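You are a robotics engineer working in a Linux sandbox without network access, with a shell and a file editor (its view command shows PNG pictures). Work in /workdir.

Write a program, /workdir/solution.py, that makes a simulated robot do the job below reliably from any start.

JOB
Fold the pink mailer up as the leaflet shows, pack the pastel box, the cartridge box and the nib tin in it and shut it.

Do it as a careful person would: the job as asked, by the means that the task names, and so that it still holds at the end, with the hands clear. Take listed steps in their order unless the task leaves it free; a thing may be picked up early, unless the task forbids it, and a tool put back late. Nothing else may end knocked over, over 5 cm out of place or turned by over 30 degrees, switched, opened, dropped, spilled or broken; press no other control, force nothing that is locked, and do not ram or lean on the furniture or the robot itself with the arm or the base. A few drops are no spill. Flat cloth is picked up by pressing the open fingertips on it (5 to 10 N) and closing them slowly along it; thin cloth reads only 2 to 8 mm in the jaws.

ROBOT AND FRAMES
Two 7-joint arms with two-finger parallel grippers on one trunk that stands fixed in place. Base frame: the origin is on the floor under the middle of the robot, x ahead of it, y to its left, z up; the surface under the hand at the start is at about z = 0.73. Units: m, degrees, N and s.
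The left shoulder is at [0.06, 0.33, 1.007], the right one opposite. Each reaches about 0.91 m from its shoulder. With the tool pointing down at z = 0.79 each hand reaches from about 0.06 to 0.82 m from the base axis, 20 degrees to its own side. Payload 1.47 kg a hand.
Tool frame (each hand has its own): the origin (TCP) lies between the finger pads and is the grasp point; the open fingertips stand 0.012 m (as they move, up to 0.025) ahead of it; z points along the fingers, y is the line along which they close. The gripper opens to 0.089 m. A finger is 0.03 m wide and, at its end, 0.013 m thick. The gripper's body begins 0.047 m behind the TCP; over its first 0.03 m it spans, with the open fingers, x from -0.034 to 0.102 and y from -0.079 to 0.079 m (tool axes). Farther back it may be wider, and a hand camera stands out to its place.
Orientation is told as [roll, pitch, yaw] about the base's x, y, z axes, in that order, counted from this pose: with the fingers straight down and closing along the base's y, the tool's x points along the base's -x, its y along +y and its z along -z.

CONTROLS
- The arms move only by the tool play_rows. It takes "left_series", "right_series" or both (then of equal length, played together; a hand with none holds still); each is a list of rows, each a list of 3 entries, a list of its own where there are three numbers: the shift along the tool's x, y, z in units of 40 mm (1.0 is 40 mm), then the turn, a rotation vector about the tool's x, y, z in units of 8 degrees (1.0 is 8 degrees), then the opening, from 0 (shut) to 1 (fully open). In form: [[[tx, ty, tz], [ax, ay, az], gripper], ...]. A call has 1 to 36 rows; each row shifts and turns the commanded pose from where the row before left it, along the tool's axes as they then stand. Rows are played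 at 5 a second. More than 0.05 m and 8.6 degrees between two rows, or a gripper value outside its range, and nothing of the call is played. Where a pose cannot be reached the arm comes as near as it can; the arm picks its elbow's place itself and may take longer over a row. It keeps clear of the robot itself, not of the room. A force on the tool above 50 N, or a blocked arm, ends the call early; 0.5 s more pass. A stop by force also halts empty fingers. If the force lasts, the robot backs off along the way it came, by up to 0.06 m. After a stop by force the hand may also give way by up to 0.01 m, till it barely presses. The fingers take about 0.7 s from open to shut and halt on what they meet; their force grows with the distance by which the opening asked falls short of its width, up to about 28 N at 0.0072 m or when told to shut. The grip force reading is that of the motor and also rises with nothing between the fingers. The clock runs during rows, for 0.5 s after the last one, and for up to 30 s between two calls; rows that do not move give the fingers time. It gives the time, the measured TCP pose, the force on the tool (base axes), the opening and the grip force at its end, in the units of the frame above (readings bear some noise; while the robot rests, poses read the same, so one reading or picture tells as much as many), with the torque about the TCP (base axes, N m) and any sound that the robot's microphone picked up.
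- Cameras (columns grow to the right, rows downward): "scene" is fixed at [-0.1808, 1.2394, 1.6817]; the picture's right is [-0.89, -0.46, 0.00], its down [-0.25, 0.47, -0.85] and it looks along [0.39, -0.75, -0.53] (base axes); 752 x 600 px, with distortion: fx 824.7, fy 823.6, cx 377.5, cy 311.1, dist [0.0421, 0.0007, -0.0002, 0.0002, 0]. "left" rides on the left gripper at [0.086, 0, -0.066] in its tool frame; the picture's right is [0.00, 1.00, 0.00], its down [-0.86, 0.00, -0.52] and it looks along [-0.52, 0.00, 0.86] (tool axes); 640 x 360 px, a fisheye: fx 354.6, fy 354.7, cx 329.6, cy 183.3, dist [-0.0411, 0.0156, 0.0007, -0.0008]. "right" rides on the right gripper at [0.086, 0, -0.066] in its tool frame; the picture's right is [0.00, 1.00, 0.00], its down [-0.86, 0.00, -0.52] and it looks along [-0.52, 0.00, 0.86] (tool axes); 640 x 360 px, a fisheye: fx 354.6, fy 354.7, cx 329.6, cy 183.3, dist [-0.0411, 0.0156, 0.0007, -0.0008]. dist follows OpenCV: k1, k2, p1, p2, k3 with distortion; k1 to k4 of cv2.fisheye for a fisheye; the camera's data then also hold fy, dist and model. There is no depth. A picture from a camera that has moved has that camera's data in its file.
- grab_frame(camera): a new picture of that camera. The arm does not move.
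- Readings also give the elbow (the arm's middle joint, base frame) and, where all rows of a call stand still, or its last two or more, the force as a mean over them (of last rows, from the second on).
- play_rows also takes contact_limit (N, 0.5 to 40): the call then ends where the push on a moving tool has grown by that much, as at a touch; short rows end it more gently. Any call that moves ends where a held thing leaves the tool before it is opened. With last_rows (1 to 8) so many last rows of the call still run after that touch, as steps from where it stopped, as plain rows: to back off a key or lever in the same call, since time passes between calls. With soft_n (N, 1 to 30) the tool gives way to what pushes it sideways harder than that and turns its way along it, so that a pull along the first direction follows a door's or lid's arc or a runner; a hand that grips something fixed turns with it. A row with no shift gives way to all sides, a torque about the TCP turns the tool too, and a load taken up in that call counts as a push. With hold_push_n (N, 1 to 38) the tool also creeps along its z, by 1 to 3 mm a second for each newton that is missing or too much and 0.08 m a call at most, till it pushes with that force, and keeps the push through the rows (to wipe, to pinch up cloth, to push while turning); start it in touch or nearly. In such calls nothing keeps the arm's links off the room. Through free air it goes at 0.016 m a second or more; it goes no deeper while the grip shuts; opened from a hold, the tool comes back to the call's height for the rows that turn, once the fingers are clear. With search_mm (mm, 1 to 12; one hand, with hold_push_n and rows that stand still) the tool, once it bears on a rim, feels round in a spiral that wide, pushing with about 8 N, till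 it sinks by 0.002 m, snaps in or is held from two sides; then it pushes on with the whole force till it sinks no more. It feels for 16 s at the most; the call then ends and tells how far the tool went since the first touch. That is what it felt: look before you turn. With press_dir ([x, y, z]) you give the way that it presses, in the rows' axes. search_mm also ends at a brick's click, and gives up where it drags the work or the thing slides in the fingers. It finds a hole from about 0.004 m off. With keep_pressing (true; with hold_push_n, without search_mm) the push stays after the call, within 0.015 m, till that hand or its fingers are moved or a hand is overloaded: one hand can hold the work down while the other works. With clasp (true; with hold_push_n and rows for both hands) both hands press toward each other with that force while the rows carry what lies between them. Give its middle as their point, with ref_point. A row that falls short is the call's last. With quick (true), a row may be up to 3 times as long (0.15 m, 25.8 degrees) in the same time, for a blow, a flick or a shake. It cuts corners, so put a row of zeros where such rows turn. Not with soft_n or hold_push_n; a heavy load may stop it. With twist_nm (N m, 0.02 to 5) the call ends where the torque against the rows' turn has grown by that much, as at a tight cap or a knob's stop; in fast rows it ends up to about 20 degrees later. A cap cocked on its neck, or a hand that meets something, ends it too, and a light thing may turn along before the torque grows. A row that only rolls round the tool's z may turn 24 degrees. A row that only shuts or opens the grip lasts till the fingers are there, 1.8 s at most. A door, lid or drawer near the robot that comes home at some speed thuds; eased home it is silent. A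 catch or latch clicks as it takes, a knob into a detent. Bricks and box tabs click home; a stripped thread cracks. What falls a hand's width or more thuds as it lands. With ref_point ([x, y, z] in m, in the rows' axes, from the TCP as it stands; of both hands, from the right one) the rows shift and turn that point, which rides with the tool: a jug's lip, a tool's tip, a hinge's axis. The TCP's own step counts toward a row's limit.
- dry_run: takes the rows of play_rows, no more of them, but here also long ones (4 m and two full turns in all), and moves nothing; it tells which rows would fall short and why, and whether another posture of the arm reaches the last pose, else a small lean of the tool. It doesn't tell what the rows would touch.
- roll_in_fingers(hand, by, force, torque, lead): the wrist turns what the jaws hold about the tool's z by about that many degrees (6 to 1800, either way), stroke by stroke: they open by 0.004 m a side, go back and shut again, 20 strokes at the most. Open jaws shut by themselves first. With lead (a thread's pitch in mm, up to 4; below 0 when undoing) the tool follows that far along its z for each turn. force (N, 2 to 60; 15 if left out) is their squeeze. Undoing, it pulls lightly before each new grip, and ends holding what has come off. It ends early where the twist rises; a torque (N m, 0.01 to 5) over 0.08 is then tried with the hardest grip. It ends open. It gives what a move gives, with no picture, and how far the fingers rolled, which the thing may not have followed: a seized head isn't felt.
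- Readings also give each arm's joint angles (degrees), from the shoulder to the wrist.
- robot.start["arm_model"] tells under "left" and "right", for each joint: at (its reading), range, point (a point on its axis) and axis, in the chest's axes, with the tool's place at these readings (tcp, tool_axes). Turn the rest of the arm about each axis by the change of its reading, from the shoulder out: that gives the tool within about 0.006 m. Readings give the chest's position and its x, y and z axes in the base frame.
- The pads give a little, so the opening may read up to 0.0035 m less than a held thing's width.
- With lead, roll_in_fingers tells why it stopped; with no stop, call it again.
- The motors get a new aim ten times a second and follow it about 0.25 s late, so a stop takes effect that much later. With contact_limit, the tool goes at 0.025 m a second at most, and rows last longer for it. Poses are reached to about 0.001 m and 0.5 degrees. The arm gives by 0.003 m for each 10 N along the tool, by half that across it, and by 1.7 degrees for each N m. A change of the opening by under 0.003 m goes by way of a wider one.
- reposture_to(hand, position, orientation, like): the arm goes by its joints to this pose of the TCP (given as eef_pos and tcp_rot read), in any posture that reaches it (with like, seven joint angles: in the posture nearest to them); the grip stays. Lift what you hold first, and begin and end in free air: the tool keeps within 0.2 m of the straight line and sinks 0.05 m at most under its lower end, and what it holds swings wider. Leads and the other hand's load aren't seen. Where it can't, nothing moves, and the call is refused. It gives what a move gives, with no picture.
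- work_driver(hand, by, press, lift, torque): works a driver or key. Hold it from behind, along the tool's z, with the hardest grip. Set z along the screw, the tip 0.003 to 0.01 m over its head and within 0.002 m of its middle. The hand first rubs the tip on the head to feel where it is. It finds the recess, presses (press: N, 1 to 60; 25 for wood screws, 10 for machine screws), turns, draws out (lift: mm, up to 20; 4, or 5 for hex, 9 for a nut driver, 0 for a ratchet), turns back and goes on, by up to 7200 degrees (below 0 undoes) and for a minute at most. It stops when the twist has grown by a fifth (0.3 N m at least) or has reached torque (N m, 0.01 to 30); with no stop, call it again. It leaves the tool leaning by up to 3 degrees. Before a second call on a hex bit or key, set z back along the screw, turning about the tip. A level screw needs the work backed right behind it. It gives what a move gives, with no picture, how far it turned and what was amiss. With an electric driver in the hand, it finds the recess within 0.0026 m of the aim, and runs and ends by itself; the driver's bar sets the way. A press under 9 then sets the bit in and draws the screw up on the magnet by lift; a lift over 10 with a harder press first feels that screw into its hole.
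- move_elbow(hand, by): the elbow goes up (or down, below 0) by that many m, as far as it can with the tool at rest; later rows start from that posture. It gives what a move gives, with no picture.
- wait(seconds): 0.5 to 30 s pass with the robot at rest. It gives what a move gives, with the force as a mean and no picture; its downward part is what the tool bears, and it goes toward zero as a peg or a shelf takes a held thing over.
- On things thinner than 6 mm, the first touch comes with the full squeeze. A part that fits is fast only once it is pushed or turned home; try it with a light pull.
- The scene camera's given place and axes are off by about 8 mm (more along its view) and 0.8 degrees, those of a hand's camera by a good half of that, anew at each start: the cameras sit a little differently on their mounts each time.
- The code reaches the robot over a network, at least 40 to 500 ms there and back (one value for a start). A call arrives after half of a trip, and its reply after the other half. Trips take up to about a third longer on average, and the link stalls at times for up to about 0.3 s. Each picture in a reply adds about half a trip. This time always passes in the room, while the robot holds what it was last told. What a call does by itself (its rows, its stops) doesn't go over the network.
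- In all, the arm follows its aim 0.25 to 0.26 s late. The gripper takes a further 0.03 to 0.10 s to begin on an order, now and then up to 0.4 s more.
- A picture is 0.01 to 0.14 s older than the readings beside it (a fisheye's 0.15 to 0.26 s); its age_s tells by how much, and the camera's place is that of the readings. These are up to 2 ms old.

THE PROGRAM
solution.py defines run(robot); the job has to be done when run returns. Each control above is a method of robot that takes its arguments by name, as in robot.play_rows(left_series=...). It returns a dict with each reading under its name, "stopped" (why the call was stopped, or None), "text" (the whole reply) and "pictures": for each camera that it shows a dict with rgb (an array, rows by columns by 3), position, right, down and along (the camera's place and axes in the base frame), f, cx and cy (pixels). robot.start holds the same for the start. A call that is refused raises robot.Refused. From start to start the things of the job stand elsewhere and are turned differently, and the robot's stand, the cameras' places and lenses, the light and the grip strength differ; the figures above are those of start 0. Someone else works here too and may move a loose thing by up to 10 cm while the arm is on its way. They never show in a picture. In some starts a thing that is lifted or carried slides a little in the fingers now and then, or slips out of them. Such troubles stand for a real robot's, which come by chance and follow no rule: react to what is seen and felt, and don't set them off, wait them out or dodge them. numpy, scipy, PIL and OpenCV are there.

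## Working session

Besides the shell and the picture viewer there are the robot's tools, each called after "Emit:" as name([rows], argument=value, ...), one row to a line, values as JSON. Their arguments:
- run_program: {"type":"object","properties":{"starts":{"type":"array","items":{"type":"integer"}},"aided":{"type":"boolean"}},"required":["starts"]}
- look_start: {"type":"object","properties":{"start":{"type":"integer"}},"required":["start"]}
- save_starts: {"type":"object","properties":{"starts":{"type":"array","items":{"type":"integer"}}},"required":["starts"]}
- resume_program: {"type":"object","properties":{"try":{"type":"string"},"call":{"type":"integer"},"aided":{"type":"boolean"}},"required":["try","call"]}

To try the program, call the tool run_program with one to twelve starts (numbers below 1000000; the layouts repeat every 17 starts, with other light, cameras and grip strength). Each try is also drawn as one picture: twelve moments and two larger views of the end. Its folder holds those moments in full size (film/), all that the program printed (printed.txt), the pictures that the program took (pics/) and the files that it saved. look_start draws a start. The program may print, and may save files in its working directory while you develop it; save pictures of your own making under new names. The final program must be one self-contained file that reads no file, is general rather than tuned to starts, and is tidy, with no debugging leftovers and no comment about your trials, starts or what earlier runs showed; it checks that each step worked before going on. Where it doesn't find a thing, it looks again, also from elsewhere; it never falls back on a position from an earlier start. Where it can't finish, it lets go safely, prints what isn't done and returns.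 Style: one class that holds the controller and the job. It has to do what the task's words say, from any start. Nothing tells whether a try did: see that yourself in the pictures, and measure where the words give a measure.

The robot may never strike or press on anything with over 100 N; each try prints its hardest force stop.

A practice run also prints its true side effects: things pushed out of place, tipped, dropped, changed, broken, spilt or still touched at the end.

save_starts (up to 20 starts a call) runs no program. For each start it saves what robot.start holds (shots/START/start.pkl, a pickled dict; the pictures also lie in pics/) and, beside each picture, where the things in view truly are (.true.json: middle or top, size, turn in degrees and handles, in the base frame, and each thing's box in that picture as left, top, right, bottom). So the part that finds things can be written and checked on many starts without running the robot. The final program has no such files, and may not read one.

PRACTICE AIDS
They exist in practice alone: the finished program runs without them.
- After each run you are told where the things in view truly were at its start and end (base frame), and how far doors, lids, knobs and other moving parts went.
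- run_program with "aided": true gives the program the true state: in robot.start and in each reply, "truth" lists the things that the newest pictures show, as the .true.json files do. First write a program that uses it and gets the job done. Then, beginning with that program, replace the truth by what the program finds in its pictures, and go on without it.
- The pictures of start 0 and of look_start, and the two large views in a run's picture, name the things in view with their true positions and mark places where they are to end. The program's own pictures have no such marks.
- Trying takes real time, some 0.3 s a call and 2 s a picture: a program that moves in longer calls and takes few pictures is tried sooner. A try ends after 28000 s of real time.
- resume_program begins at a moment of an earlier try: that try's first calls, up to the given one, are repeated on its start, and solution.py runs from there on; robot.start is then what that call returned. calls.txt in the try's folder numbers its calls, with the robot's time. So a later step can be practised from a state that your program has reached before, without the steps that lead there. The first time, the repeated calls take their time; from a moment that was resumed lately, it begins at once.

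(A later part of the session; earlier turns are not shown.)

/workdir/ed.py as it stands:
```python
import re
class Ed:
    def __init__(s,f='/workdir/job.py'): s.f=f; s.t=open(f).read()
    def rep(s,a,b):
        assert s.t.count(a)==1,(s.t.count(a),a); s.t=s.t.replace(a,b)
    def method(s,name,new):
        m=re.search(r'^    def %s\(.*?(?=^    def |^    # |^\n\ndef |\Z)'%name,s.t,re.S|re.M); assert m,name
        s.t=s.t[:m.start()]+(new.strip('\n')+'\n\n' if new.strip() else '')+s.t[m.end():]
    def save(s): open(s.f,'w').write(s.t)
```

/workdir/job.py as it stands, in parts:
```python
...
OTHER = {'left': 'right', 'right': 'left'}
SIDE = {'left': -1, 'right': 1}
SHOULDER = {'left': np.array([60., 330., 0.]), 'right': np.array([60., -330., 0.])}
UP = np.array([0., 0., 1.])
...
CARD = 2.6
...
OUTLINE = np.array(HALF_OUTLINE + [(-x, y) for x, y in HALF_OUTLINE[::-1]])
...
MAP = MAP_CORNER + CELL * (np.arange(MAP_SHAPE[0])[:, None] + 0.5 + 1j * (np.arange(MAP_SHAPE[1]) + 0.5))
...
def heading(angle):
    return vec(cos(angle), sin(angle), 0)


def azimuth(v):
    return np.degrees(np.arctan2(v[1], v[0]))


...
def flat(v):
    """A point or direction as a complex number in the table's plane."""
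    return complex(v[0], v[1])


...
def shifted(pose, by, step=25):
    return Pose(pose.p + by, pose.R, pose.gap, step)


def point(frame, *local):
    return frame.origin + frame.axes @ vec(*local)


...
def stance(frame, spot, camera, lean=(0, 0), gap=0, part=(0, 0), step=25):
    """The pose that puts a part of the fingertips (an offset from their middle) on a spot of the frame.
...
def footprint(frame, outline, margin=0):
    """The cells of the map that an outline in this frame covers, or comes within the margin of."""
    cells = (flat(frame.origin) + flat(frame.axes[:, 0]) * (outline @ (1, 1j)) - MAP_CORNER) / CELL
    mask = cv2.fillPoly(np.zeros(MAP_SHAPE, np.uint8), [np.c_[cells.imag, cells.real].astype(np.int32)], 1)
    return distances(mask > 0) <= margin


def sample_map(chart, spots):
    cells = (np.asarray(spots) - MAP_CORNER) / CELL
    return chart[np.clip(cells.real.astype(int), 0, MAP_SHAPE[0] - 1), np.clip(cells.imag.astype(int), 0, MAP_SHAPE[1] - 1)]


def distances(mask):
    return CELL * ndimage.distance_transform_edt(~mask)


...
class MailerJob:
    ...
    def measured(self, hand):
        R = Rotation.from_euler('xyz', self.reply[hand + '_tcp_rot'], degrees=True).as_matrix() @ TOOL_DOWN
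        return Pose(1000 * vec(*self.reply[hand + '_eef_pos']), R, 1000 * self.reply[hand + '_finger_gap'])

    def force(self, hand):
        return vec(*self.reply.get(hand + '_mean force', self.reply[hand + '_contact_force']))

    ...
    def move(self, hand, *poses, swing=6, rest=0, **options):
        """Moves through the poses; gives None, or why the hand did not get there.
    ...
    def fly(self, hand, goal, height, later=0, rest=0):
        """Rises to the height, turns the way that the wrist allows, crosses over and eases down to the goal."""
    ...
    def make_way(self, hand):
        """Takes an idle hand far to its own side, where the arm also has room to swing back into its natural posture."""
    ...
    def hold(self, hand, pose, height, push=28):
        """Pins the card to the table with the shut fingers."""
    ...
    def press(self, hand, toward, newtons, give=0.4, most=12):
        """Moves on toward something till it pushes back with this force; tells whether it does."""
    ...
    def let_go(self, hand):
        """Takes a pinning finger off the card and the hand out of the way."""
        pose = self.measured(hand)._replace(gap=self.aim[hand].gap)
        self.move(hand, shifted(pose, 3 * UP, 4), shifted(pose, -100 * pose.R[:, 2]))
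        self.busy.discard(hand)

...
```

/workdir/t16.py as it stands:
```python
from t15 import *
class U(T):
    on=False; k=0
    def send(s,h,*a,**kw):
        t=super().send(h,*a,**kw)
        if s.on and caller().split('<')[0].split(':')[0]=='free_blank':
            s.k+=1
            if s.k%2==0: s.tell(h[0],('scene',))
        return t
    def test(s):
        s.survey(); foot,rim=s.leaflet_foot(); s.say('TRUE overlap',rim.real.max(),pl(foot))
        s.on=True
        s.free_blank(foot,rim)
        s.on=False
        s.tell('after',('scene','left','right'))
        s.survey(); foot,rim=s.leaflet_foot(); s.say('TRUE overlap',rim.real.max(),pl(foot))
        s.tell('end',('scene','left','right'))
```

Emit:
run_program(starts=[16,3,5], aided=true)

```text
start 16: the program ran to its end; ended at 205 s after 101 calls; force stops 0; side effects: none; picture: runs/150_start16/film.png
truly, at the start (base frame, m): pink mailer middle [0.555, -0.184, 0.733], turned 45.0 degrees; pastel box middle [0.329, 0.118, 0.739], turned 135.0 degrees; pink mailer inside top [0.552, -0.181, 0.734], turned 45.0 degrees; cartridge box middle [0.324, -0.17, 0.738], turned 38.0 degrees; nib tin middle [0.509, 0.168, 0.738], turned 154.0 degrees; pink mailer left wall top middle [0.452, -0.288, 0.733], turned to -0.1 degrees (shut 90.0, open 0.0); pink mailer left inner wall middle [0.43, -0.31, 0.733], turned to 0.2 degrees (shut 90.0, open 0.0); pink mailer left outer wall middle [0.473, -0.266, 0.733], turned to -0.1 degrees (shut 90.0, open 0.0); pink mailer left front ear middle [0.534, -0.312, 0.735], turned to -0.1 degrees (shut 90.0, open 0.0); teal art marker cap middle [0.42, 0.239, 0.74], turned 82.0 degrees; pink mailer left back ear middle [0.427, -0.207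, 0.732], turned to 0.4 degrees (shut 90.0, open 0.0); yellow art marker cap middle [0.328, 0.236, 0.74], turned 102.0 degrees; orange art marker cap middle [0.436, 0.291, 0.74], turned 89.0 degrees; pink mailer front wall middle [0.609, -0.237, 0.735], turned to -0.1 degrees (shut 90.0, open 0.0); pink mailer left lid wing middle [0.379, -0.146, 0.732], turned to 0.6 degrees (shut 90.0, open 0.0); album spacer middle [0.414, -0.495, 0.747], turned -90.0 degrees
truly, at the end (base frame, m): pink mailer middle [0.521, -0.297, 0.733], turned 37.0 degrees; pastel box middle [0.329, 0.118, 0.739], turned 135.0 degrees; pink mailer inside top [0.519, -0.293, 0.734], turned 37.0 degrees; cartridge box middle [0.291, -0.175, 0.738], turned 46.0 degrees; nib tin middle [0.509, 0.168, 0.738], turned 154.0 degrees; mailer leaflet middle [0.781, -0.25, 0.863], turned -103.0 degrees; pink mailer right outer wall middle [0.614, -0.226, 0.733], turned to 0.1 degrees (shut 90.0, open 0.0); pink mailer right back ear middle [0.56, -0.173, 0.732], turned to 0.8 degrees (shut 90.0, open 0.0); pink mailer right wall top middle [0.638, -0.208, 0.733], turned to 0.3 degrees (shut 90.0, open 0.0); pink mailer right front ear middle [0.651, -0.292, 0.733], turned to -2.2 degrees (shut 90.0, open 0.0); pink mailer back wall middle [0.475, -0.236, 0.732], turned to 1.1 degrees (shut 90.0, open 0.0); pink mailer right inner wall middle [0.662, -0.19, 0.733], turned to 0.5 degrees (shut 90.0, open 0.0); pink mailer front wall middle [0.567, -0.357, 0.734], turned to -0.4 degrees (shut 90.0, open 0.0); pink mailer right lid wing middle [0.507, -0.117, 0.732], turned to 0.7 degrees (shut 90.0, open 0.0); pink mailer lid middle [0.43, -0.176, 0.732], turned to 0.1 degrees (shut 90.0, open 0.0);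 teal art marker cap middle [0.42, 0.239, 0.74], turned 82.0 degrees
truly, parts that move: pink mailer left wall top turns from 90 (shut) to 0 (open) degrees: -0.1 at the start, -0.1 to 0.7 on the way, 0.6 at the end; pink mailer left inner wall turns from 90 (shut) to 0 (open) degrees: 0.2 at the start, 0.2 to 0.7 on the way, 0.5 at the end; pink mailer left outer wall turns from 90 (shut) to 0 (open) degrees: -0.1 at the start, -0.3 to 0.4 on the way, 0.1 at the end; pink mailer left front ear turns from 90 (shut) to 0 (open) degrees: -0.1 at the start, -0.1 to -0 on the way, -0 at the end; pink mailer left back ear turns from 90 (shut) to 0 (open) degrees: 0.4 at the start, 0.3 to 0.5 on the way, 0.3 at the end; pink mailer front wall turns from 90 (shut) to 0 (open) degrees: -0.1 at the start, -0.4 to -0 on the way, -0.4 at the end; pink mailer left lid wing turns from 90 (shut) to 0 (open) degrees: 0.6 at the start, 0.4 to 0.7 on the way, 0.5 at the end; pink mailer back wall turns from 90 (shut) to 0 (open) degrees: 0.9 at the start, 0.6 to 1.3 on the way, 1.1 at the end

start 3: the program ran to its end; ended at 173 s after 107 calls; force stops 0; side effects: none; picture: runs/150_start3/film.png
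truly, at the start (base frame, m): pink mailer middle [0.592, -0.103, 0.732], turned 139.0 degrees; pastel box middle [0.47, 0.104, 0.739], turned -73.0 degrees; pink mailer inside top [0.59, -0.106, 0.734], turned 139.0 degrees; cartridge box middle [0.673, -0.003, 0.738], turned 89.0 degrees; nib tin middle [0.614, 0.153, 0.738], turned 45.0 degrees; pink mailer lid middle [0.493, -0.218, 0.732], turned to 0.0 degrees (shut 90.0, open 0.0); pink mailer right lid wing middle [0.42, -0.154, 0.732], turned to 0.2 degrees (shut 90.0, open 0.0); pink mailer tuck flap middle [0.446, -0.272, 0.732], turned to 0.1 degrees (shut 90.0, open 0.0); pink mailer back wall middle [0.542, -0.161, 0.732], turned to 0.8 degrees (shut 90.0, open 0.0); pink mailer right back ear middle [0.463, -0.091, 0.732], turned to 0.1 degrees (shut 90.0, open 0.0); pink mailer left lid wing middle [0.566, -0.281, 0.732], turned to 0.3 degrees (shut 90.0, open 0.0); pink mailer left back ear middle [0.623, -0.23, 0.732], turned to 0.2 degrees (shut 90.0, open 0.0); yellow art marker cap middle [0.428, 0.186, 0.74], turned 102.0 degrees; blue art marker cap middle [0.407, 0.236, 0.74], turned 102.0 degrees; pink mailer right outer wall middle [0.505, -0.027, 0.733], turned to -0.1 degrees (shut 90.0, open 0.0); teal art marker cap middle [0.52, 0.189, 0.74], turned 82.0 degrees
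truly, at the end (base frame, m): pink mailer middle [0.621, -0.038, 0.733], turned 132.0 degrees; pastel box middle [0.446, 0.142, 0.739], turned -62.0 degrees; pink mailer inside top [0.618, -0.041, 0.734], turned 132.0 degrees; cartridge box middle [0.717, 0.04, 0.738], turned 132.0 degrees; nib tin middle [0.614, 0.153, 0.738], turned 45.0 degrees; pink mailer right front ear middle [0.605, 0.091, 0.734], turned to -0.1 degrees (shut 90.0, open 0.0); pink mailer left lid wing middle [0.573, -0.212, 0.732], turned to 0.5 degrees (shut 90.0, open 0.0); pink mailer right wall top middle [0.522, 0.071, 0.733], turned to 0.1 degrees (shut 90.0, open 0.0); pink mailer right outer wall middle [0.543, 0.048, 0.733], turned to -0.1 degrees (shut 90.0, open 0.0); pink mailer right inner wall middle [0.502, 0.093, 0.733], turned to 0.1 degrees (shut 90.0, open 0.0); teal art marker cap middle [0.52, 0.189, 0.74], turned 82.0 degrees; pink mailer left back ear middle [0.636, -0.167, 0.732], turned to 0.4 degrees (shut 90.0, open 0.0); orange art marker cap middle [0.536, 0.241, 0.74], turned 89.0 degrees; pink mailer lid middle [0.508, -0.14, 0.732], turned to 0.1 degrees (shut 90.0, open 0.0); pink mailer tuck flap middle [0.455, -0.188, 0.732], turned to 0.1 degrees (shut 90.0, open 0.0); pink mailer front wall middle [0.677, 0.013, 0.734], turned to -0.3 degrees (shut 90.0, open 0.0)
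truly, parts that move: pink mailer lid turns from 90 (shut) to 0 (open) degrees: 0 at the start, -0.1 to 0.3 on the way, 0.1 at the end; pink mailer right lid wing turns from 90 (shut) to 0 (open) degrees: 0.2 at the start, 0.2 to 0.9 on the way, 0.8 at the end; pink mailer tuck flap turns from 90 (shut) to 0 (open) degrees: 0.1 at the start, -0.1 to 0.4 on the way, 0.1 at the end; pink mailer back wall turns from 90 (shut) to 0 (open) degrees: 0.8 at the start, 0.5 to 1.3 on the way, 0.9 at the end; pink mailer right back ear turns from 90 (shut) to 0 (open) degrees: 0.1 at the start, 0.1 to 0.6 on the way, 0.6 at the end; pink mailer left lid wing turns from 90 (shut) to 0 (open) degrees: 0.3 at the start, 0.3 to 0.5 on the way, 0.5 at the end; pink mailer left back ear turns from 90 (shut) to 0 (open) degrees: 0.2 at the start, 0.2 to 0.5 on the way, 0.4 at the end; pink mailer right outer wall turns from 90 (shut) to 0 (open) degrees: -0.1 at the start, -0.2 to 0 on the way, -0.1 at the end

start 5: the program ran to its end; ended at 207 s after 126 calls; force stops 0; side effects: none; picture: runs/150_start5/film.png
truly, at the start (base frame, m): pink mailer middle [0.637, -0.206, 0.733], turned -112.0 degrees; pastel box middle [0.519, 0.044, 0.739], turned 146.0 degrees; pink mailer inside top [0.641, -0.208, 0.734], turned -112.0 degrees; cartridge box middle [0.692, 0.157, 0.738], turned 72.0 degrees; nib tin middle [0.61, 0.038, 0.738], turned 89.0 degrees; yellow art marker cap middle [0.528, 0.236, 0.74], turned 102.0 degrees; blue art marker cap middle [0.507, 0.286, 0.74], turned 102.0 degrees; pink mailer right front ear middle [0.527, -0.276, 0.732], turned to 1.0 degrees (shut 90.0, open 0.0); red art marker cap middle [0.517, 0.347, 0.74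], turned 87.0 degrees; teal art marker cap middle [0.62, 0.239, 0.74], turned 82.0 degrees; pink mailer front wall middle [0.566, -0.178, 0.733], turned to 0.1 degrees (shut 90.0, open 0.0); pink art marker cap middle [0.506, 0.392, 0.74], turned 103.0 degrees; orange art marker cap middle [0.636, 0.291, 0.74], turned 89.0 degrees; pink mailer right outer wall middle [0.593, -0.314, 0.732], turned to 0.9 degrees (shut 90.0, open 0.0); pink mailer right wall top middle [0.581, -0.342, 0.732], turned to 0.1 degrees (shut 90.0, open 0.0); pink mailer right inner wall middle [0.57, -0.37, 0.732], turned to 0.1 degrees (shut 90.0, open 0.0)
truly, at the end (base frame, m): pink mailer middle [0.657, -0.203, 0.733], turned -113.0 degrees; pastel box middle [0.519, 0.044, 0.739], turned 146.0 degrees; pink mailer inside top [0.66, -0.205, 0.734], turned -113.0 degrees; cartridge box middle [0.692, 0.157, 0.738], turned 72.0 degrees; nib tin middle [0.61, 0.038, 0.738], turned 89.0 degrees; pink mailer right front ear middle [0.546, -0.272, 0.732], turned to 0.9 degrees (shut 90.0, open 0.0); pink mailer front wall middle [0.586, -0.174, 0.733], turned to 0.0 degrees (shut 90.0, open 0.0); pink mailer right outer wall middle [0.612, -0.31, 0.731], turned to 0.8 degrees (shut 90.0, open 0.0); pink mailer right wall top middle [0.6, -0.339, 0.732], turned to 0.0 degrees (shut 90.0, open 0.0); yellow art marker cap middle [0.528, 0.236, 0.74], turned 102.0 degrees; teal art marker cap middle [0.62, 0.239, 0.74], turned 82.0 degrees; pink mailer right inner wall middle [0.588, -0.366, 0.732], turned to 0.2 degrees (shut 90.0, open 0.0); pink mailer right back ear middle [0.685, -0.33, 0.732], turned to 1.0 degrees (shut 90.0, open 0.0); pink mailer back wall middle [0.727, -0.233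, 0.733], turned to -0.0 degrees (shut 90.0, open 0.0); pink mailer left front ear middle [0.628, -0.076, 0.734], turned to -0.1 degrees (shut 90.0, open 0.0); blue art marker cap middle [0.507, 0.286, 0.74], turned 102.0 degrees
truly, parts that move: pink mailer right front ear turns from 90 (shut) to 0 (open) degrees: 1 at the start, 0.9 to 1.1 on the way, 0.9 at the end; pink mailer front wall turns from 90 (shut) to 0 (open) degrees: 0.1 at the start, 0 to 0.1 on the way, 0 at the end; pink mailer right outer wall turns from 90 (shut) to 0 (open) degrees: 0.9 at the start, 0.5 to 1.1 on the way, 0.8 at the end; pink mailer right wall top turns from 90 (shut) to 0 (open) degrees: 0.1 at the start, -0.1 to 1.5 on the way, 0 at the end; pink mailer right inner wall turns from 90 (shut) to 0 (open) degrees: 0.1 at the start, 0.1 to 0.3 on the way, 0.2 at the end; pink mailer left front ear turns from 90 (shut) to 0 (open) degrees: -0.1 at the start, -0.1 to -0.1 on the way, -0.1 at the end; pink mailer right back ear turns from 90 (shut) to 0 (open) degrees: 1.1 at the start, 1 to 1.2 on the way, 1 at the end; pink mailer back wall turns from 90 (shut) to 0 (open) degrees: -0.1 at the start, -0.2 to -0 on the way, -0 at the end
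```

```bash
cd /workdir; for s in 16 3 5; do echo == $s; grep "^TRUE\|^!" runs/150_start$s/log.txt | cut -c1-200 | sed 's/\[0.73[0-9]*, 0.73[0-9]*\] //; s/TRUE //; s/  */ /g'; done
```

```text
== 16
overlap 21.484678717428892 [714. -96.7 0. ]
r t=62 [ 559.9 -231.4 49.8] (724-105j) None overlap None L [ 399.7 430.9 1011.5] [-0.4 0.1 0. ] R [453.5 -40.3 739. ] [ 8.7 -0.7 25.4]
r t=69 [ 538.1 -230.9 49.5] (702-105j) None overlap None L [ 399.8 431. 1011.4] [ 0.2 0.2 -0.2] R [431. -39.1 738.8] [11.9 -0.4 26.6]
l t=79 [ 536. -233. 49.1] (701-108j) None overlap None L [671.6 1.6 763.1] [ 0.1 0.2 -0.1] R [428.4 -38.8 738.7] [ 7.3 -0.7 28.5]
l t=84 [ 536.1 -233. 49.1] (701-108j) ([0.782, -0.179], -88.0) overlap 20.7 L [678.4 1.7 762.4] [ 0.1 0.1 -0.2] R [427.9 -38.7 738.6] [ 4.9 -2.6 32.1]
l t=88 [ 536.2 -233.2 49. ] (702-109j) ([0.782, -0.178], -89.0) overlap 19.7 L [684.4 2. 763.8] [ 0.2 0.2 -0.2] R [427.8 -38.4 738.6] [ 4.6 -2.5 32.1]
l t=93 [ 537.7 -233.1 49.5] (702-107j) ([0.782, -0.177], -90.0) overlap 19.0 L [689.4 2.3 763.7] [-1.6 0.4 1.4] R [427.5 -38.2 738.6] [ 5.1 -1.5 31.6]
l t=97 [ 537.9 -233.4 49.4] (702-108j) ([0.781, -0.178], -91.0) overlap 19.3 L [693.5 1. 763. ] [-6.6 0.9 1.6] R [427.4 -38. 738.7] [ 4.6 -1.6 31.9]
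l t=101 [ 537.7 -234. 49.1] (703-109j) ([0.782, -0.18], -92.0) overlap 17.2 L [698.1 0.5 764.1] [-8. 0.8 2.7] R [427.5 -37.9 738.7] [ 5.5 -1.3 31.3]
l t=105 [ 537.1 -235.1 48.8] (703-111j) ([0.782, -0.183], -94.0) overlap 15.0 L [703.6 -1. 764.5] [-9.8 1.3 4.8] R [427.6 -37.9 738.7] [ 6. -0.8 31.1]
l t=109 [ 536.9 -236.2 48.6] (703-113j) ([0.782, -0.185], -95.0) overlap 14.0 L [710. -0.7 764.8] [-8.7 0.3 4.2] R [427.8 -37.7 738.6] [ 5.6 -0.6 30.7]
l t=113 [ 537. -237.1 48.3] (704-115j) ([0.783, -0.188], -97.0) overlap 11.5 L [715.6 -0.6 765. ] [-9.5 -0.1 4.4] R [428. -37.4 738.6] [ 6.1 -0.3 30.7]
l t=118 [ 535.7 -239.7 47.3] (705-120j) ([0.784, -0.194], -99.0) overlap 8.9 L [723. -1. 765.2] [-8.8 -0.5 3.7] R [428.8 -37.1 738.9] [ 7.6 0.9 29.6]
l t=122 [ 533.5 -242.3 46.4] (704-126j) ([0.784, -0.199], -101.0) overlap 6.8 L [728.1 -0.6 763.6] [-8.3 -0.4 2.6] R [429.1 -36.9 739. ] [ 8.6 1. 28.9]
l t=127 [ 530.8 -246.3 45.1] (704-133j) ([0.783, -0.205], -102.0) overlap 7.0 L [735.2 -0.3 764.1] [-9. -1.2 2.2] R [429.8 -36.6 738.7] [ 8.8 1.4 30.3]
l t=131 [ 524.9 -251.4 42.9] (702-145j) ([0.779, -0.215], -105.0) overlap 6.9 L [742. 0.7 764.1] [-8.3 -0.7 2.6] R [429.9 -37. 738.8] [ 9. 1.2 30.3]
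l t=135 [ 519. -256.7 41.1] (700-156j) ([0.775, -0.223], -106.0) overlap 8.3 L [748.7 1.7 764. ] [-4.8 -0.6 1.9] R [428.9 -37.1 738.7] [ 7.5 -0.1 31.5]
l t=141 [ 511.8 -262.1 39.2] (696-168j) ([0.769, -0.233], -107.0) overlap 9.9 L [755.7 1.5 763.8] [0. 0.3 0.3] R [427.6 -37.8 738.6] [ 5. -1. 32.7]
l t=145 [ 510.8 -263.8 39.2] (695-169j) ([0.768, -0.234], -106.0) overlap 10.8 L [717.3 0.2 803.2] [ 0.6 -0.3 -0.6] R [427.1 -38.1 738.8] [-1.8 -5.8 42.3]
! 80 right let_go:1015<free_blank:878 stopped in row 9 (right hand): the held thing left the tool; the commanded pose is now the measured one
after t=156 [ 511.2 -272.8 38.9] (696-179j) None overlap None L [ 399.2 428. 1011.5] [ 1.1 0.1 -0.2] R [390. -62.4 825.9] [ 0.9 -0.5 -0.9]
overlap 23.13667397974017 [ 684.8 -201.2 -9. ]
end t=192 [ 521.4 -296.8 37.2] (709-209j) ([0.781, -0.25], -103.0) overlap 19.2 L [ 569.9 111.4 1026.3] [ 0. 0. -0.2] R [ 570.7 -240. 1030.5] [0. 0.2 0.2]
== 3
overlap 27.809225740590488 [ 749.8 -196.2 -4. ]
l t=63 [604.5 -68.5 129.9] (767-197j) None overlap None L [ 475. -245.2 738.6] [10. -0.5 24.2] R [ 400.2 -430. 1010.3] [ 0.3 -0.1 -0.2]
l t=68 [584.2 -68.4 129.2] (746-199j) None overlap None L [ 452.5 -244.4 738.8] [10. -0.4 26.9] R [ 400.1 -430. 1010.4] [-0.2 0. 0.2]
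r t=76 [583.3 -68. 129.4] (745-198j) ([0.821, -0.217], -93.0) overlap 22.2 L [ 451.3 -244.1 738.7] [ 9.4 0.5 27.2] R [ 700.4 -291.7 763.4] [ 0.2 0.3 -0.1]
r t=80 [583.1 -67.8 129.5] (745-198j) ([0.821, -0.217], -93.0) overlap 22.3 L [ 451.2 -244.1 738.7] [ 7.1 2.1 30.4] R [ 706.6 -292.1 763.1] [-0.1 -0.6 -0.1]
r t=83 [583.3 -67.6 129.5] (745-198j) ([0.821, -0.217], -93.0) overlap 22.4 L [ 451.1 -244.1 738.7] [ 7.2 1.7 30.3] R [ 712.6 -292.2 763. ] [0.1 0.4 0. ]
r t=85 [583.4 -67.5 129.4] (745-198j) ([0.822, -0.218], -92.0) overlap 21.6 L [ 451.1 -244.3 738.9] [ 7.2 2. 30.6] R [ 718.4 -292.3 763.2] [ 0.4 -0.1 -0. ]
r t=88 [583.6 -67.3 129.4] (745-198j) ([0.822, -0.218], -92.0) overlap 21.7 L [ 451. -244.3 738.9] [ 7.1 2.1 30.3] R [ 724.2 -292.6 763.7] [ 0.2 -0.1 0.3]
r t=91 [583.3 -67.1 129.5] (745-197j) ([0.822, -0.218], -92.0) overlap 21.6 L [ 450.9 -244.4 738.9] [ 6.9 1.9 30.6] R [ 728.9 -293. 763.4] [-3.5 -0.4 1.3]
r t=94 [583.5 -67. 129.5] (745-197j) ([0.823, -0.217], -91.0) overlap 21.1 L [ 450.9 -244.5 738.9] [ 7.5 1.4 30.3] R [ 732.2 -292.8 763.8] [-11.5 -0.8 5.1]
r t=97 [583.9 -66.8 129.6] (746-197j) ([0.826, -0.215], -90.0) overlap 19.1 L [ 451.1 -244.6 738.9] [ 7.5 1.1 29.9] R [ 736.4 -292.8 764.2] [-15.5 -0.4 7.3]
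r t=99 [584.5 -66.7 129.7] (747-196j) ([0.829, -0.214], -89.0) overlap 17.1 L [ 451.6 -244.8 738.9] [ 8.8 0.7 29.5] R [ 741.7 -293.2 764.1] [-16.4 -0.4 7.4]
r t=103 [584.8 -66. 129.8] (747-195j) ([0.833, -0.212], -87.0) overlap 14.5 L [ 451.7 -245.2 738.9] [ 9.1 0.8 30.2] R [ 748.7 -293.4 764.2] [-11.8 -0.5 5.6]
r t=106 [585.3 -65.3 130. ] (749-194j) ([0.836, -0.209], -85.0) overlap 13.2 L [ 452.3 -245.3 738.9] [ 9.7 -0.1 30. ] R [ 754.2 -293.6 764.6] [-14.8 0.3 6.5]
r t=109 [586. -64.1 130.5] (750-192j) ([0.84, -0.207], -84.0) overlap 11.2 L [ 452.8 -245.8 738.8] [10.7 -1.4 29.1] R [ 760.6 -293.1 764.5] [-14.2 0.1 6.8]
! 72 left press:461<free_blank:875 stopped in row 3 (left hand): the arm was blocked; the commanded pose is now the measured one
r t=114 [594.4 -64.9 131.7] (761-189j) ([0.851, -0.204], -83.0) overlap 11.7 L [ 452.5 -246.1 739.9] [-0.7 0.1 3.6] R [ 772. -297. 762.4] [ 0. -0. 0.6]
r t=128 [600.1 -65.3 132.2] (768-188j) ([0.857, -0.208], -84.0) overlap 12.7 L [ 457.7 -251. 739.3] [-2.4 4.6 28. ] R [ 776.7 -296.9 763.7] [-5.3 0.2 2.4]
after t=138 [602.2 -63.1 132.3] (770-185j) None overlap None L [ 429.4 -212.4 825.1] [ 0.3 -0.5 -0.2] R [ 400.4 -430.5 1009.2] [-0.1 0. 0.1]
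overlap 25.96455062059386 [ 759.5 -163.7 -3. ]
end t=162 [620.5 -38.4 132.1] (788-161j) None overlap None L [ 571.6 111. 1026.4] [ 0.1 0.3 -0.1] R [ 571.4 -240.9 1029.8] [ 0.3 -0. -0. ]
== 5
overlap 31.657992839361555 [ 866. -243.4 0. ]
! 17 left hold:441<free_blank:862 left hand out of reach, approached as far as the arm can: row 4 (row 4: the arm is stretched; short by 0.009 m and 0.0 degrees)
l t=65 [ 646.9 -183.7 -118.8] (891-242j) None overlap None L [ 581.8 -304.2 738.9] [ 7.5 -0.2 17. ] R [ 399.9 -429.8 1010.4] [ 0.1 -0. 0.1]
! 35 left press:461<free_blank:865 stopped in row 4 (left hand): the arm was blocked; the commanded pose is now the measured one
! 36 left free_blank:864 stopped in row 3 (left hand): the held thing left the tool; the commanded pose is now the measured one
l t=75 [ 638.9 -184.5 -118.8] (883-242j) None overlap None L [ 571.1 -305.9 740. ] [-0.6 -0.5 1.3] R [ 400. -429.9 1010.3] [ 0.7 -0.1 0.8]
r t=89 [ 639.2 -184.4 -118.4] (884-241j) None overlap None L [ 563.5 -307. 739.4] [-1.2 1.6 11. ] R [ 821.7 -341.5 760. ] [0.1 0. 0.1]
r t=98 [ 640.1 -184.7 -118.3] (885-241j) None overlap None L [ 564.3 -307.8 739.2] [-5.8 6. 22.1] R [ 828.4 -341.9 761. ] [ 0.2 0.2 -0.2]
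r t=106 [ 641. -185.6 -118.2] (886-241j) None overlap None L [ 565.9 -309.3 739.2] [-7.7 8.5 29.2] R [ 834.2 -342. 760.6] [0.1 0.3 0. ]
r t=109 [ 641.1 -185.6 -118.2] (886-241j) None overlap None L [ 566.1 -309.5 739.2] [-7.2 7.7 29.2] R [ 840.6 -341.9 760.8] [ 0.3 0. -0.3]
r t=113 [ 641.5 -185.9 -118.1] (886-241j) None overlap None L [ 566.3 -309.8 739.4] [-7.4 7.9 29.7] R [ 846. -342.5 762.2] [ 0.2 -0.4 -0. ]
r t=116 [ 641.5 -186. -118. ] (887-241j) None overlap None L [ 566.4 -309.9 739.4] [-7.1 7.8 29.9] R [ 852.9 -342.3 762. ] [ 0.3 0.2 -0.6]
r t=120 [ 641.5 -186. -118. ] (887-241j) None overlap None L [ 566.4 -310. 739.4] [-6.5 7.3 29.3] R [ 858.6 -342.2 761.8] [0.2 0.3 0.4]
r t=123 [ 641.7 -185.9 -118.1] (887-241j) None overlap None L [ 566.5 -310.1 739.4] [-6.4 7.1 29.6] R [ 865.1 -343.2 762.3] [ 0.1 -0. 0.2]
r t=126 [ 642. -186. -118.2] (887-242j) None overlap None L [ 566.6 -310.3 739.5] [-5.8 6.5 29. ] R [ 870.9 -342.7 763.5] [-2.2 -0.1 1.3]
r t=130 [ 643.9 -186.9 -118.2] (889-243j) None overlap None L [ 568.1 -311.1 739. ] [-4.5 4.8 29.4] R [ 875.7 -343.1 763.2] [-7.5 -0.2 3.5]
r t=134 [ 644.8 -187. -118.2] (890-243j) None overlap None L [ 569. -311.4 739.3] [-2.3 3.9 29.5] R [ 880.1 -344.1 763.3] [-10.6 -0.3 4.1]
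r t=138 [ 646.8 -187. -118.2] (892-243j) None overlap None L [ 571.1 -311.8 739.6] [ 1.3 1.3 28.1] R [ 885.9 -343.6 763.5] [-13.1 -0.6 4.3]
! 89 left press:461<free_blank:875 stopped in row 4 (left hand): the arm was blocked; the commanded pose is now the measured one
r t=149 [ 652.3 -189.5 -117.1] (898-240j) None overlap None L [ 574.1 -314.8 739.8] [-0.2 1.1 12. ] R [ 892.8 -341.2 760.6] [-5.7 -0.9 2. ]
r t=162 [ 654.3 -190.6 -117.1] (900-241j) None overlap None L [ 576.2 -316.8 740. ] [-3.6 7. 29.7] R [ 857.1 -340.8 800.2] [ 0.8 -0.3 0.2]
after t=170 [ 654.4 -192.1 -116.8] (901-241j) None overlap None L [ 542.6 -277.4 826.6] [0.3 0.3 0.6] R [ 401.2 -429.9 1012.8] [ 0.7 -0.3 0.4]
overlap 37.801404191940236 [ 867.7 -239.1 4. ]
end t=195 [ 656.7 -203.3 -112.6] (906-250j) None overlap None L [ 570.9 110.9 1029.9] [-0.1 -0.1 0. ] R [ 569.9 -239.1 1031. ] [ 0.2 0.1 -0.2]
```

```bash
cd /workdir && grep " l t=" runs/150_start3/log.txt | sed -n '8,40p' | cut -c1-210; echo; grep " l t=" runs/150_start5/log.txt | sed -n '5,22p' | cut -c1-210; cat t19.py t20.py | head -60
```

```text
  20 l t=54 hold:447<free_blank:862 tip=[-41.2 202.3   8.4] err=[-4.2  0.3 15.5] F=[ 8.  -0.2 19.5] gap=0.0 q=[56, 48, -2, 91, 5, 16, -3] el=1161 oF=[ 0.7  0.  -0.2]
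  21 l t=55 hold:447<free_blank:862 tip=[-41.3 202.4   8.5] err=[-6.1  0.4 18.3] F=[ 3.6 -0.7 19.6] gap=0.0 q=[56, 48, -2, 91, 5, 15, -3] el=1163 oF=[-0.4 -0.2  0.4]
  22 l t=56 hold:447<free_blank:862 tip=[-41.3 202.3   8.5] err=[-7.   0.5 21.1] F=[ 4.3  0.1 24.5] gap=0.0 q=[55, 48, -2, 92, 5, 15, -3] el=1163 oF=[ 0.7 -0.5 -0.2]
  23 l t=58 free_blank:864 tip=[-38.2 204.5   9. ] err=[-12.2  -5.4  21.4] F=[-6.4 -4.8 20. ] gap=0.0 q=[57, 48, -3, 94, 4, 13, -2] el=1167 oF=[-0.2 -0.4  0. ]
  24 l t=59 press:461<free_blank:865 tip=[-38.1 204.7   8.9] err=[-12.1  -5.2  24.3] F=[-2.1 -5.3 24.9] gap=0.0 q=[57, 48, -3, 93, 4, 13, -2] el=1167 oF=[-0.2 -0.3  0.3]
  25 l t=61 press:461<free_blank:865 tip=[-38.  204.7   8.9] err=[-12.1  -5.1  25.5] F=[-2.5 -5.8 25.7] gap=0.0 q=[57, 48, -3, 94, 4, 13, -2] el=1164 oF=[ 0.1 -0.1 -0.3]
  26 l t=63 free_blank:864 tip=[-31.7 210.5   8.6] err=[-14.4  -7.4  25.2] F=[-7.2 -7.  24.2] gap=0.2 q=[58, 47, -4, 96, 4, 12, -1] el=1168 oF=[-0.3 -0.2 -0.2]
TRUE l t=63 [604.5 -68.5 129.9] (767-197j) [0.73, 0.735] None overlap None L [ 475.  -245.2  738.6] [10.  -0.5 24.2] R [ 400.2 -430.  1010.3] [ 0.3 -0.1 -0.2]
  28 l t=64 press:461<free_blank:865 tip=[-31.5 210.8   8.6] err=[-14.2  -7.2  26.7] F=[-4.1 -7.4 27.4] gap=0.2 q=[58, 47, -4, 95, 4, 12, -1] el=1170 oF=[ 0.3 -0.3 -0.2]
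  29 l t=66 free_blank:864 tip=[-24.8 218.    8.9] err=[-16.1  -8.2  26.9] F=[-7.6 -8.  26.2] gap=0.6 q=[59, 46, -4, 98, 4, 10, 0] el=1175 oF=[0.4 0.3 0.2]
  30 l t=68 free_blank:864 tip=[-15.9 226.5   8.8] err=[-16.   -7.8  26.9] F=[-7.1 -7.1 26.8] gap=0.6 q=[61, 45, -5, 100, 4, 9, 1] el=1179 oF=[0.2 0.2 0.2]
TRUE l t=68 [584.2 -68.4 129.2] (746-199j) [0.73, 0.735] None overlap None L [ 452.5 -244.4  738.8] [10.  -0.4 26.9] R [ 400.1 -430.  1010.4] [-0.2  0.   0.2]
  36 l t=77 press:461<free_blank:875 tip=[-14.9 227.2   8.7] err=[-15.   -7.2  28.7] F=[-3.7 -6.9 30.4] gap=0.6 q=[61, 45, -5, 100, 4, 9, 1] el=1177 oF=[-0.2 -0.1 -0.1]
  62 l t=102 press:461<free_blank:875 tip=[-15.8 227.4   8.9] err=[-15.8  -6.9  30.1] F=[-5.4 -7.  30.4] gap=0.1 q=[61, 45, -5, 100, 4, 9, 1] el=1177 oF=[7.8 8.8 5.6]
  72 l t=112 press:461<free_blank:875 tip=[-17.2 227.7  10.1] err=[0. 0. 0.] F=[-6.3 -7.4 31.1] gap=3.6 q=[61, 45, -5, 100, 4, 9, 1] el=1177 oF=[6.6 6.5 5.1]
  75 l t=116 press:461<free_blank:875 tip=[-17.9 227.9   9.6] err=[-0.9  0.1  2.2] F=[2.4 0.6 7.3] gap=0.0 q=[61, 45, -5, 99, 4, 9, 1] el=1180 oF=[ 0.1 -0.2 -0.2]
  76 l t=117 press:461<free_blank:875 tip=[-18.5 228.    9.3] err=[-1.4  0.2  4.9] F=[ 3.8  0.3 11.2] gap=0.0 q=[61, 45, -5, 99, 4, 9, 1] el=1175 oF=[0.2 0.  0.1]
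  77 l t=118 press:461<free_blank:875 tip=[-18.8 228.    9. ] err=[-1.6  0.2  7.6] F=[ 5.1  0.  14.7] gap=0.0 q=[61, 45, -5, 99, 4, 8, 1] el=1175 oF=[-0.2 -0.1  0. ]
  78 l t=120 press:461<free_blank:875 tip=[-19.2 228.    8.9] err=[-2.   0.2 10.5] F=[ 6.3 -0.6 18.2] gap=0.0 q=[61, 45, -5, 99, 4, 8, 1] el=1175 oF=[-0.1 -0.3  0. ]
  80 l t=122 press:461<free_blank:875 tip=[-21.9 227.4   9.3] err=[-4.4 -0.4 13.8] F=[ 3.3 -0.6 20. ] gap=0.0 q=[61, 45, -5, 99, 4, 8, 1] el=1175 oF=[2.  0.8 1.5]
  81 l t=124 press:461<free_blank:875 tip=[-22.4 227.5   9.3] err=[-4.9 -0.3 16.7] F=[ 4.2 -1.1 22.8] gap=0.0 q=[61, 46, -5, 99, 4, 8, 1] el=1175 oF=[0.9 0.7 1.1]
  82 l t=125 press:461<free_blank:875 tip=[-22.4 227.6   9.3] err=[-4.9 -0.2 19.7] F=[ 5.8 -1.6 26.6] gap=0.0 q=[61, 46, -5, 99, 4, 8, 1] el=1175 oF=[1.  0.6 0.6]
  83 l t=126 press:461<free_blank:875 tip=[-22.8 227.6   9.2] err=[-5.2 -0.2 21.7] F=[ 7.4 -1.1 29.2] gap=0.0 q=[61, 46, -5, 99, 4, 8, 1] el=1175 oF=[0.8 0.8 0.8]
  86 l t=129 press:461<free_blank:875 tip=[-24.7 227.1   9.3] err=[-7.  -0.8 23.3] F=[ 4.4 -1.4 29.8] gap=0.0 q=[61, 46, -5, 99, 4, 7, 1] el=1175 oF=[2.2 1.7 1.7]
  89 l t=138 let_go:1015<free_blank:878 tip=[ 23.3 221.6  95.1] err=[ 0.3 -1.8 -1.6] F=[-0.6  0.1 -0.2] gap=3.5 q=[62, 28, -6, 113, 3, 11, 2] el=1242 oF=[0.1 0.1 0.1]
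  93 l t=143 fly:402<circle:584 tip=[326.5  74.3 297.3] err=[-0.7 -0.7 -2.6] F=[ 0.4 -0.2 -0.1] gap=88.5 q=[54, -26, -12, 129, -5, 76, -136] el=1291 oF=[0.  0.2 0.1]
  97 l t=152 fly:402<circle:584 tip=[211.  -51.8 297.6] err=[-0.4 -2.3 -2.3] F=[ 0.  -0.   0.1] gap=88.5 q=[22, 3, 4, 102, 0, 76, 116] el=1298 oF=[-0.1 -0.2 -0.1]
  101 l t=160 fly:402<circle:584 tip=[ 163.3 -102.6  296.3] err=[-0.4 -1.8 -3.6] F=[-0.  -0.3  0.1] gap=88.5 q=[16, 16, 8, 85, -2, 79, 24] el=1272 oF=[-0.   0.  -0.1]

  17 l t=45 hold:441<free_blank:862 tip=[139.4  12.3  35.3] err=[0. 0. 0.] F=[-0.6 -0.4  0.4] gap=4.0 q=[46, 82, 18, 24, -21, 51, 4] el=996 oF=[-0.4  0.   0. ]
  18 l t=46 hold:447<free_blank:862 tip=[139.4  11.7  29.2] err=[ 0.2 -0.4 -0.1] F=[0.2 0.5 0.3] gap=4.0 q=[46, 81, 14, 26, -16, 50, 4] el=1000 oF=[-0.8 -0.2 -0.6]
  19 l t=48 hold:447<free_blank:862 tip=[139.4  11.9  22.6] err=[ 0.1 -0.5 -0.7] F=[-0.5  0.3  0. ] gap=4.0 q=[47, 84, 14, 23, -16, 51, 3] el=990 oF=[-0.8 -0.5 -0.1]
  20 l t=49 hold:447<free_blank:862 tip=[139.   11.   17.3] err=[-0.2 -1.4 -0. ] F=[ 0.2 -0.7 -0.3] gap=4.0 q=[48, 81, 6, 28, -7, 48, 2] el=997 oF=[ 0.1 -0.2 -0.2]
  21 l t=51 hold:447<free_blank:862 tip=[139.6  11.6  10.7] err=[ 0.4 -0.7 -0.6] F=[-0.  -0.6 -0.9] gap=4.0 q=[49, 83, 4, 24, -5, 48, 1] el=990 oF=[ 0.6  1.3 -0.5]
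  22 l t=53 hold:447<free_blank:862 tip=[140.   11.9   8.9] err=[ 0.8 -0.2  3.3] F=[-0.6  0.   4.3] gap=0.0 q=[49, 84, 4, 25, -4, 48, 1] el=988 oF=[-0.2 -0.2  0.1]
  23 l t=54 hold:447<free_blank:862 tip=[140.7  12.8   8.7] err=[1.7 0.6 9. ] F=[-0.2 -0.6  7. ] gap=0.0 q=[49, 85, 4, 22, -4, 48, 1] el=980 oF=[ 0.6  0.4 -0.7]
  24 l t=56 free_blank:864 tip=[143.4   6.7   9. ] err=[-1.7  4.6  9.2] F=[-2.2  3.5  7.8] gap=0.0 q=[49, 76, 2, 39, -4, 40, 2] el=1028 oF=[0.4 0.  0.2]
  25 l t=58 press:461<free_blank:865 tip=[144.    6.7   8.7] err=[-1.2  4.7 12. ] F=[-3.5 -2.8 11.9] gap=0.0 q=[49, 77, 2, 37, -4, 41, 2] el=1022 oF=[ 0.3 -0.2 -0. ]
  26 l t=60 press:461<free_blank:865 tip=[143.9   6.9   8.9] err=[-1.3  4.9 15.1] F=[-2.9 -2.9 13.8] gap=0.0 q=[49, 77, 2, 38, -4, 41, 2] el=1021 oF=[ 0.3  0.1 -0.1]
  27 l t=61 press:461<free_blank:865 tip=[144.2   7.4   8.8] err=[-1.   5.3 18. ] F=[-4.2 -6.  18.4] gap=0.0 q=[49, 77, 2, 37, -4, 41, 2] el=1023 oF=[ 0.3 -0.4  0.1]
  28 l t=62 press:461<free_blank:865 tip=[144.9   8.    8.7] err=[-0.2  5.8 20.9] F=[-5.6 -6.4 21. ] gap=0.0 q=[50, 77, 2, 37, -4, 41, 2] el=1021 oF=[-0.2  0.   0. ]
  29 l t=65 free_blank:864 tip=[147.7   2.4   8.9] err=[-3.7 10.2 20.9] F=[-3.7  6.5 17. ] gap=0.0 q=[50, 73, 2, 45, -4, 36, 3] el=1042 oF=[-0.   0.1  0.1]
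TRUE l t=65 [ 646.9 -183.7 -118.8] (891-242j) [0.73, 0.735] None overlap None L [ 581.8 -304.2  738.9] [ 7.5 -0.2 17. ] R [ 399.9 -429.8 1010.4] [ 0.1 -0.   0.1]
  31 l t=66 press:461<free_blank:865 tip=[148.    2.2   8.9] err=[-3.4 10.  23.9] F=[-4.2  2.9 19.7] gap=0.0 q=[50, 73, 2, 45, -4, 36, 3] el=1044 oF=[-0.1 -0.3  0.1]
  32 l t=68 press:461<free_blank:865 tip=[148.    2.3   8.8] err=[-3.3 10.  26.8] F=[-5.6 -0.  23.5] gap=0.0 q=[50, 73, 2, 45, -4, 36, 3] el=1044 oF=[ 0. -0.  0.]
  33 l t=69 press:461<free_blank:865 tip=[148.    2.3   8.8] err=[-3.3 10.  28.6] F=[-6.8 -2.1 26. ] gap=0.0 q=[50, 73, 2, 45, -4, 36, 3] el=1044 oF=[ 0.1 -0.1  0.2]
  34 l t=72 free_blank:864 tip=[152.3  -3.9   8.9] err=[-5.2 13.8 28.6] F=[-6.7  8.8 23.3] gap=0.0 q=[52, 70, -2, 51, 0, 32, 3] el=1058 oF=[ 0.1  0.2 -0.3]
from t15 import *
class V(T):
    def test(s):
        for h in HANDS: s.make_way(h)
        s.box,l=s.tell(); assert s.box
        rim=along_outline(OUTLINE,3); world=flat(s.box.origin)+flat(s.box.axes[:,0])*rim
        side='right' if rim[world.real.argmax()].real>0 else 'left'
        hand=OTHER[side]; other=side
        def hook(x,z,tilt,step=10): return stance(inner(s.half(side),105,122,-47),(x,0,z),90,(tilt,14),70,(35,15),step)
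        s.fly(hand,hook(9,40,6),110)
        s.box=s.tell('above')[0] or s.box
        s.busy.add(hand)
        s.move(hand,hook(9,20,6),*s.land(hand,hook(9,0,6),1),rest=1)
        s.move(hand,hook(-5,-1,6,3),rest=1)
        s.move(hand,hook(-5,-3,3,3),rest=1)
        s.press(hand,-UP,30,most=14)
        b,l=s.tell('hooked'); s.box=b or s.box
        world=flat(s.box.origin)+flat(s.box.axes[:,0])*rim
        corner=world[world.real>world.real.max()-6].mean(); pin=flat(point(s.half(side),103,120,0))
        way=(corner-pin)/abs(corner-pin); foot=714 if side=='right' else 754
        face=pin+way*(foot+30-pin.real)/way.real; way=vec(way.real,way.imag,0)
        lean=np.interp(abs(face-flat(SHOULDER[other])),(720,820),(28,36))
        pose=stance(s.table,(face.real,face.imag,40),0,(-lean,-24*SIDE[other]),part=(15,0))
        s.say('TRUE plan',pin,corner,face,lean)
        s.fly(other,shifted(pose,-50*way+25*UP),150)
        gone=-14
        s.move(other,shifted(pose,gone*way,10),rest=1)
        for k in range(40):
            push=-s.force(other)@way
            gone+=np.clip((min(32,8+1.2*k)-push)/2.5,-2,3)
            s.move(other,shifted(pose,gone*way,2),rest=4)
            if k%3==0: s.tell('%.0f'%gone,('scene',other))
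            if k==12: s.robot.grab_frame(camera=hand); s.robot.grab_frame(camera=other)
            if (tip(s.measured(other))-tip(pose))@way>42: break
        s.robot.grab_frame(camera=hand); s.robot.grab_frame(camera=other)
        s.move(other,shifted(s.aim[other],-40*way+40*UP,10)); s.make_way(other); s.let_go(hand); s.make_way(hand); s.tell('end',('scene','right'))
from t15 import *
class V(T):
    def test(s):
        for h in HANDS: s.make_way(h)
        s.box,l=s.tell(); assert s.box
        hand='right'; side='left'
        def finger(x,y,z,step=10): return stance(s.half(side),(145+x,50+y,z),180,(0,12),0,(0,-7.2),step)
        s.fly(hand,finger(12,12,40),110)
        s.box=s.tell('above')[0] or s.box
        s.move(hand,finger(12,12,20),*s.land(hand,finger(12,12,1),1),rest=1)
        s.move(hand,finger(-3,-3,-2,3),rest=1)
        s.press(hand,-UP,14,most=14)
        s.tell('in')
        for k in range(45):
            F=s.force(hand)
            more=vec(np.clip((28+F[0])/3,-2,6),np.clip(F[1]/4,-3,3),np.clip((F[2]-14)/4,-1.5,1.5))
            s.move(hand,shifted(s.aim[hand],more,3),rest=2)
            if k%3==0:
                b,l=s.tell('%d'%k,('scene',hand))
                if b and azimuth(b.axes[:,0])>85: break
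        s.robot.grab_frame(camera=hand)
        s.move(hand,shifted(s.aim[hand],vec(-25,0,3),5),shifted(s.aim[hand],vec(-30,0,40),10)); s.make_way(hand); s.tell('end',('scene','right'))
```

View /workdir/runs/150_start5/film.png

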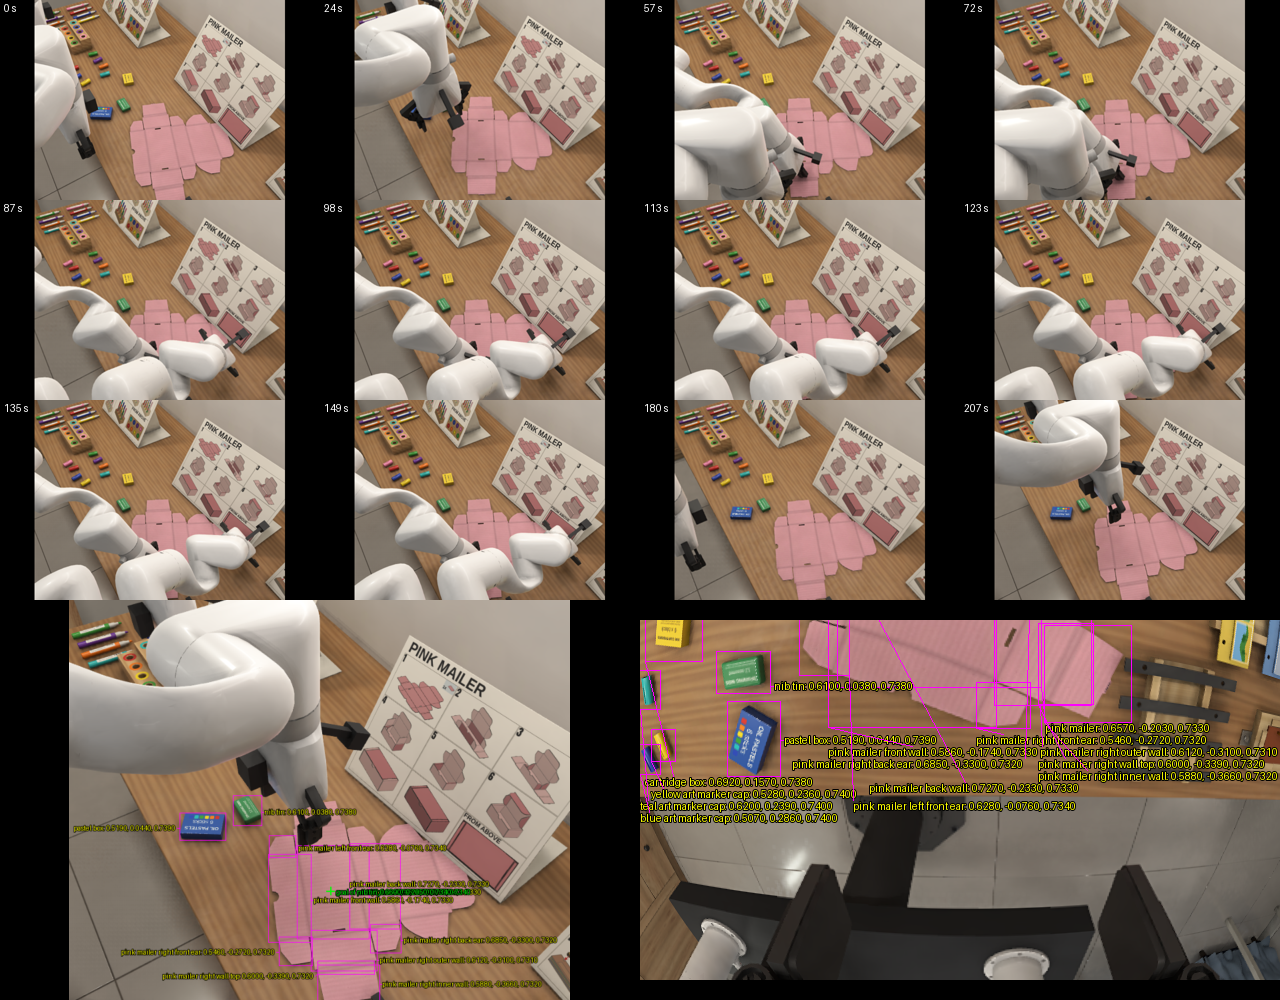

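```bash
cd /workdir && cat > /tmp/e.py <<'E'
from ed import Ed
e=Ed()
e.method('free_blank','''
    def free_blank(self, foot, rim):
        """Levers the leaflet off the blank's caught corner, with the flap beside that corner as the fulcrum.

        One hand draws both a little away from the wall and pins the blank; the other pushes the leaflet back.
        """
        corner = rim[rim.real.argmax()]
        side = min((1, -1), key=lambda side: np.min(
            (corner - rim).real / np.maximum(abs(rim - corner), 1), where=side * (rim - corner).imag > 70, initial=1))
        pusher = 'right' if side > 0 else 'left'
        holder, y, way = OTHER[pusher], corner.imag - side * 88, foot.axes[:, 0]
        card = distances(~footprint(self.box, OUTLINE)) > 16
        spots = MAP[card & sample_map(card, MAP - 25 * flat(way)) & sample_map(card, MAP - 50 * flat(way))]
        spot = spots[abs(spots - flat(point(foot, -270, y + side * 30, 0))).argmin()]
        back = heading(np.angle(flat(SHOULDER[holder]) - spot, True))
        slant = np.interp(abs(spot - flat(SHOULDER[holder])), (700, 830), (22, 32))
        lean = np.interp(abs(flat(point(foot, 0, y, 0) - SHOULDER[pusher])), (720, 820), (28, 42))

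        def on_board(x, step):
            return stance(foot, (x + 30, y, 40), 0, (-lean, 20 * -SIDE[pusher]), part=(15, 0), step=step)
        self.make_way(pusher)
        self.hold(holder, stance(self.table, (spot.real, spot.imag, CARD), azimuth(-back), slant * back[:2], 4, 15 * back[:2]), 110)
        for _ in range(5):
            self.press(holder, -UP, 34, 0.6, 26 - (self.measured(holder).p - self.aim[holder].p)[2])
            self.move(holder, shifted(self.aim[holder], -11 * way, 2), rest=2)
        self.fly(pusher, shifted(on_board(-90, 25), 25 * UP), 150)
        self.move(pusher, on_board(-58, 10), rest=2)
        felt = []
        for x in range(-50, 55, 8):
            if self.move(pusher, on_board(x, 1.6), contact_limit=28):
                break
            felt.append(-self.force(pusher) @ way)
            if max(felt) > 7 and felt[-1] < 3 or felt[-1] > 28:
                break
        self.move(pusher, shifted(self.aim[pusher], 40 * (UP - way), 10))
        self.make_way(pusher)
        self.let_go(holder)
''')
e.save()
E
PYTHONPATH=/workdir python3 /tmp/e.py; sed -i 's/if s.k%2==0: s.tell/if s.k%2==0 or s.k>5: s.tell/' t16.py
```

```text
(no output)
```

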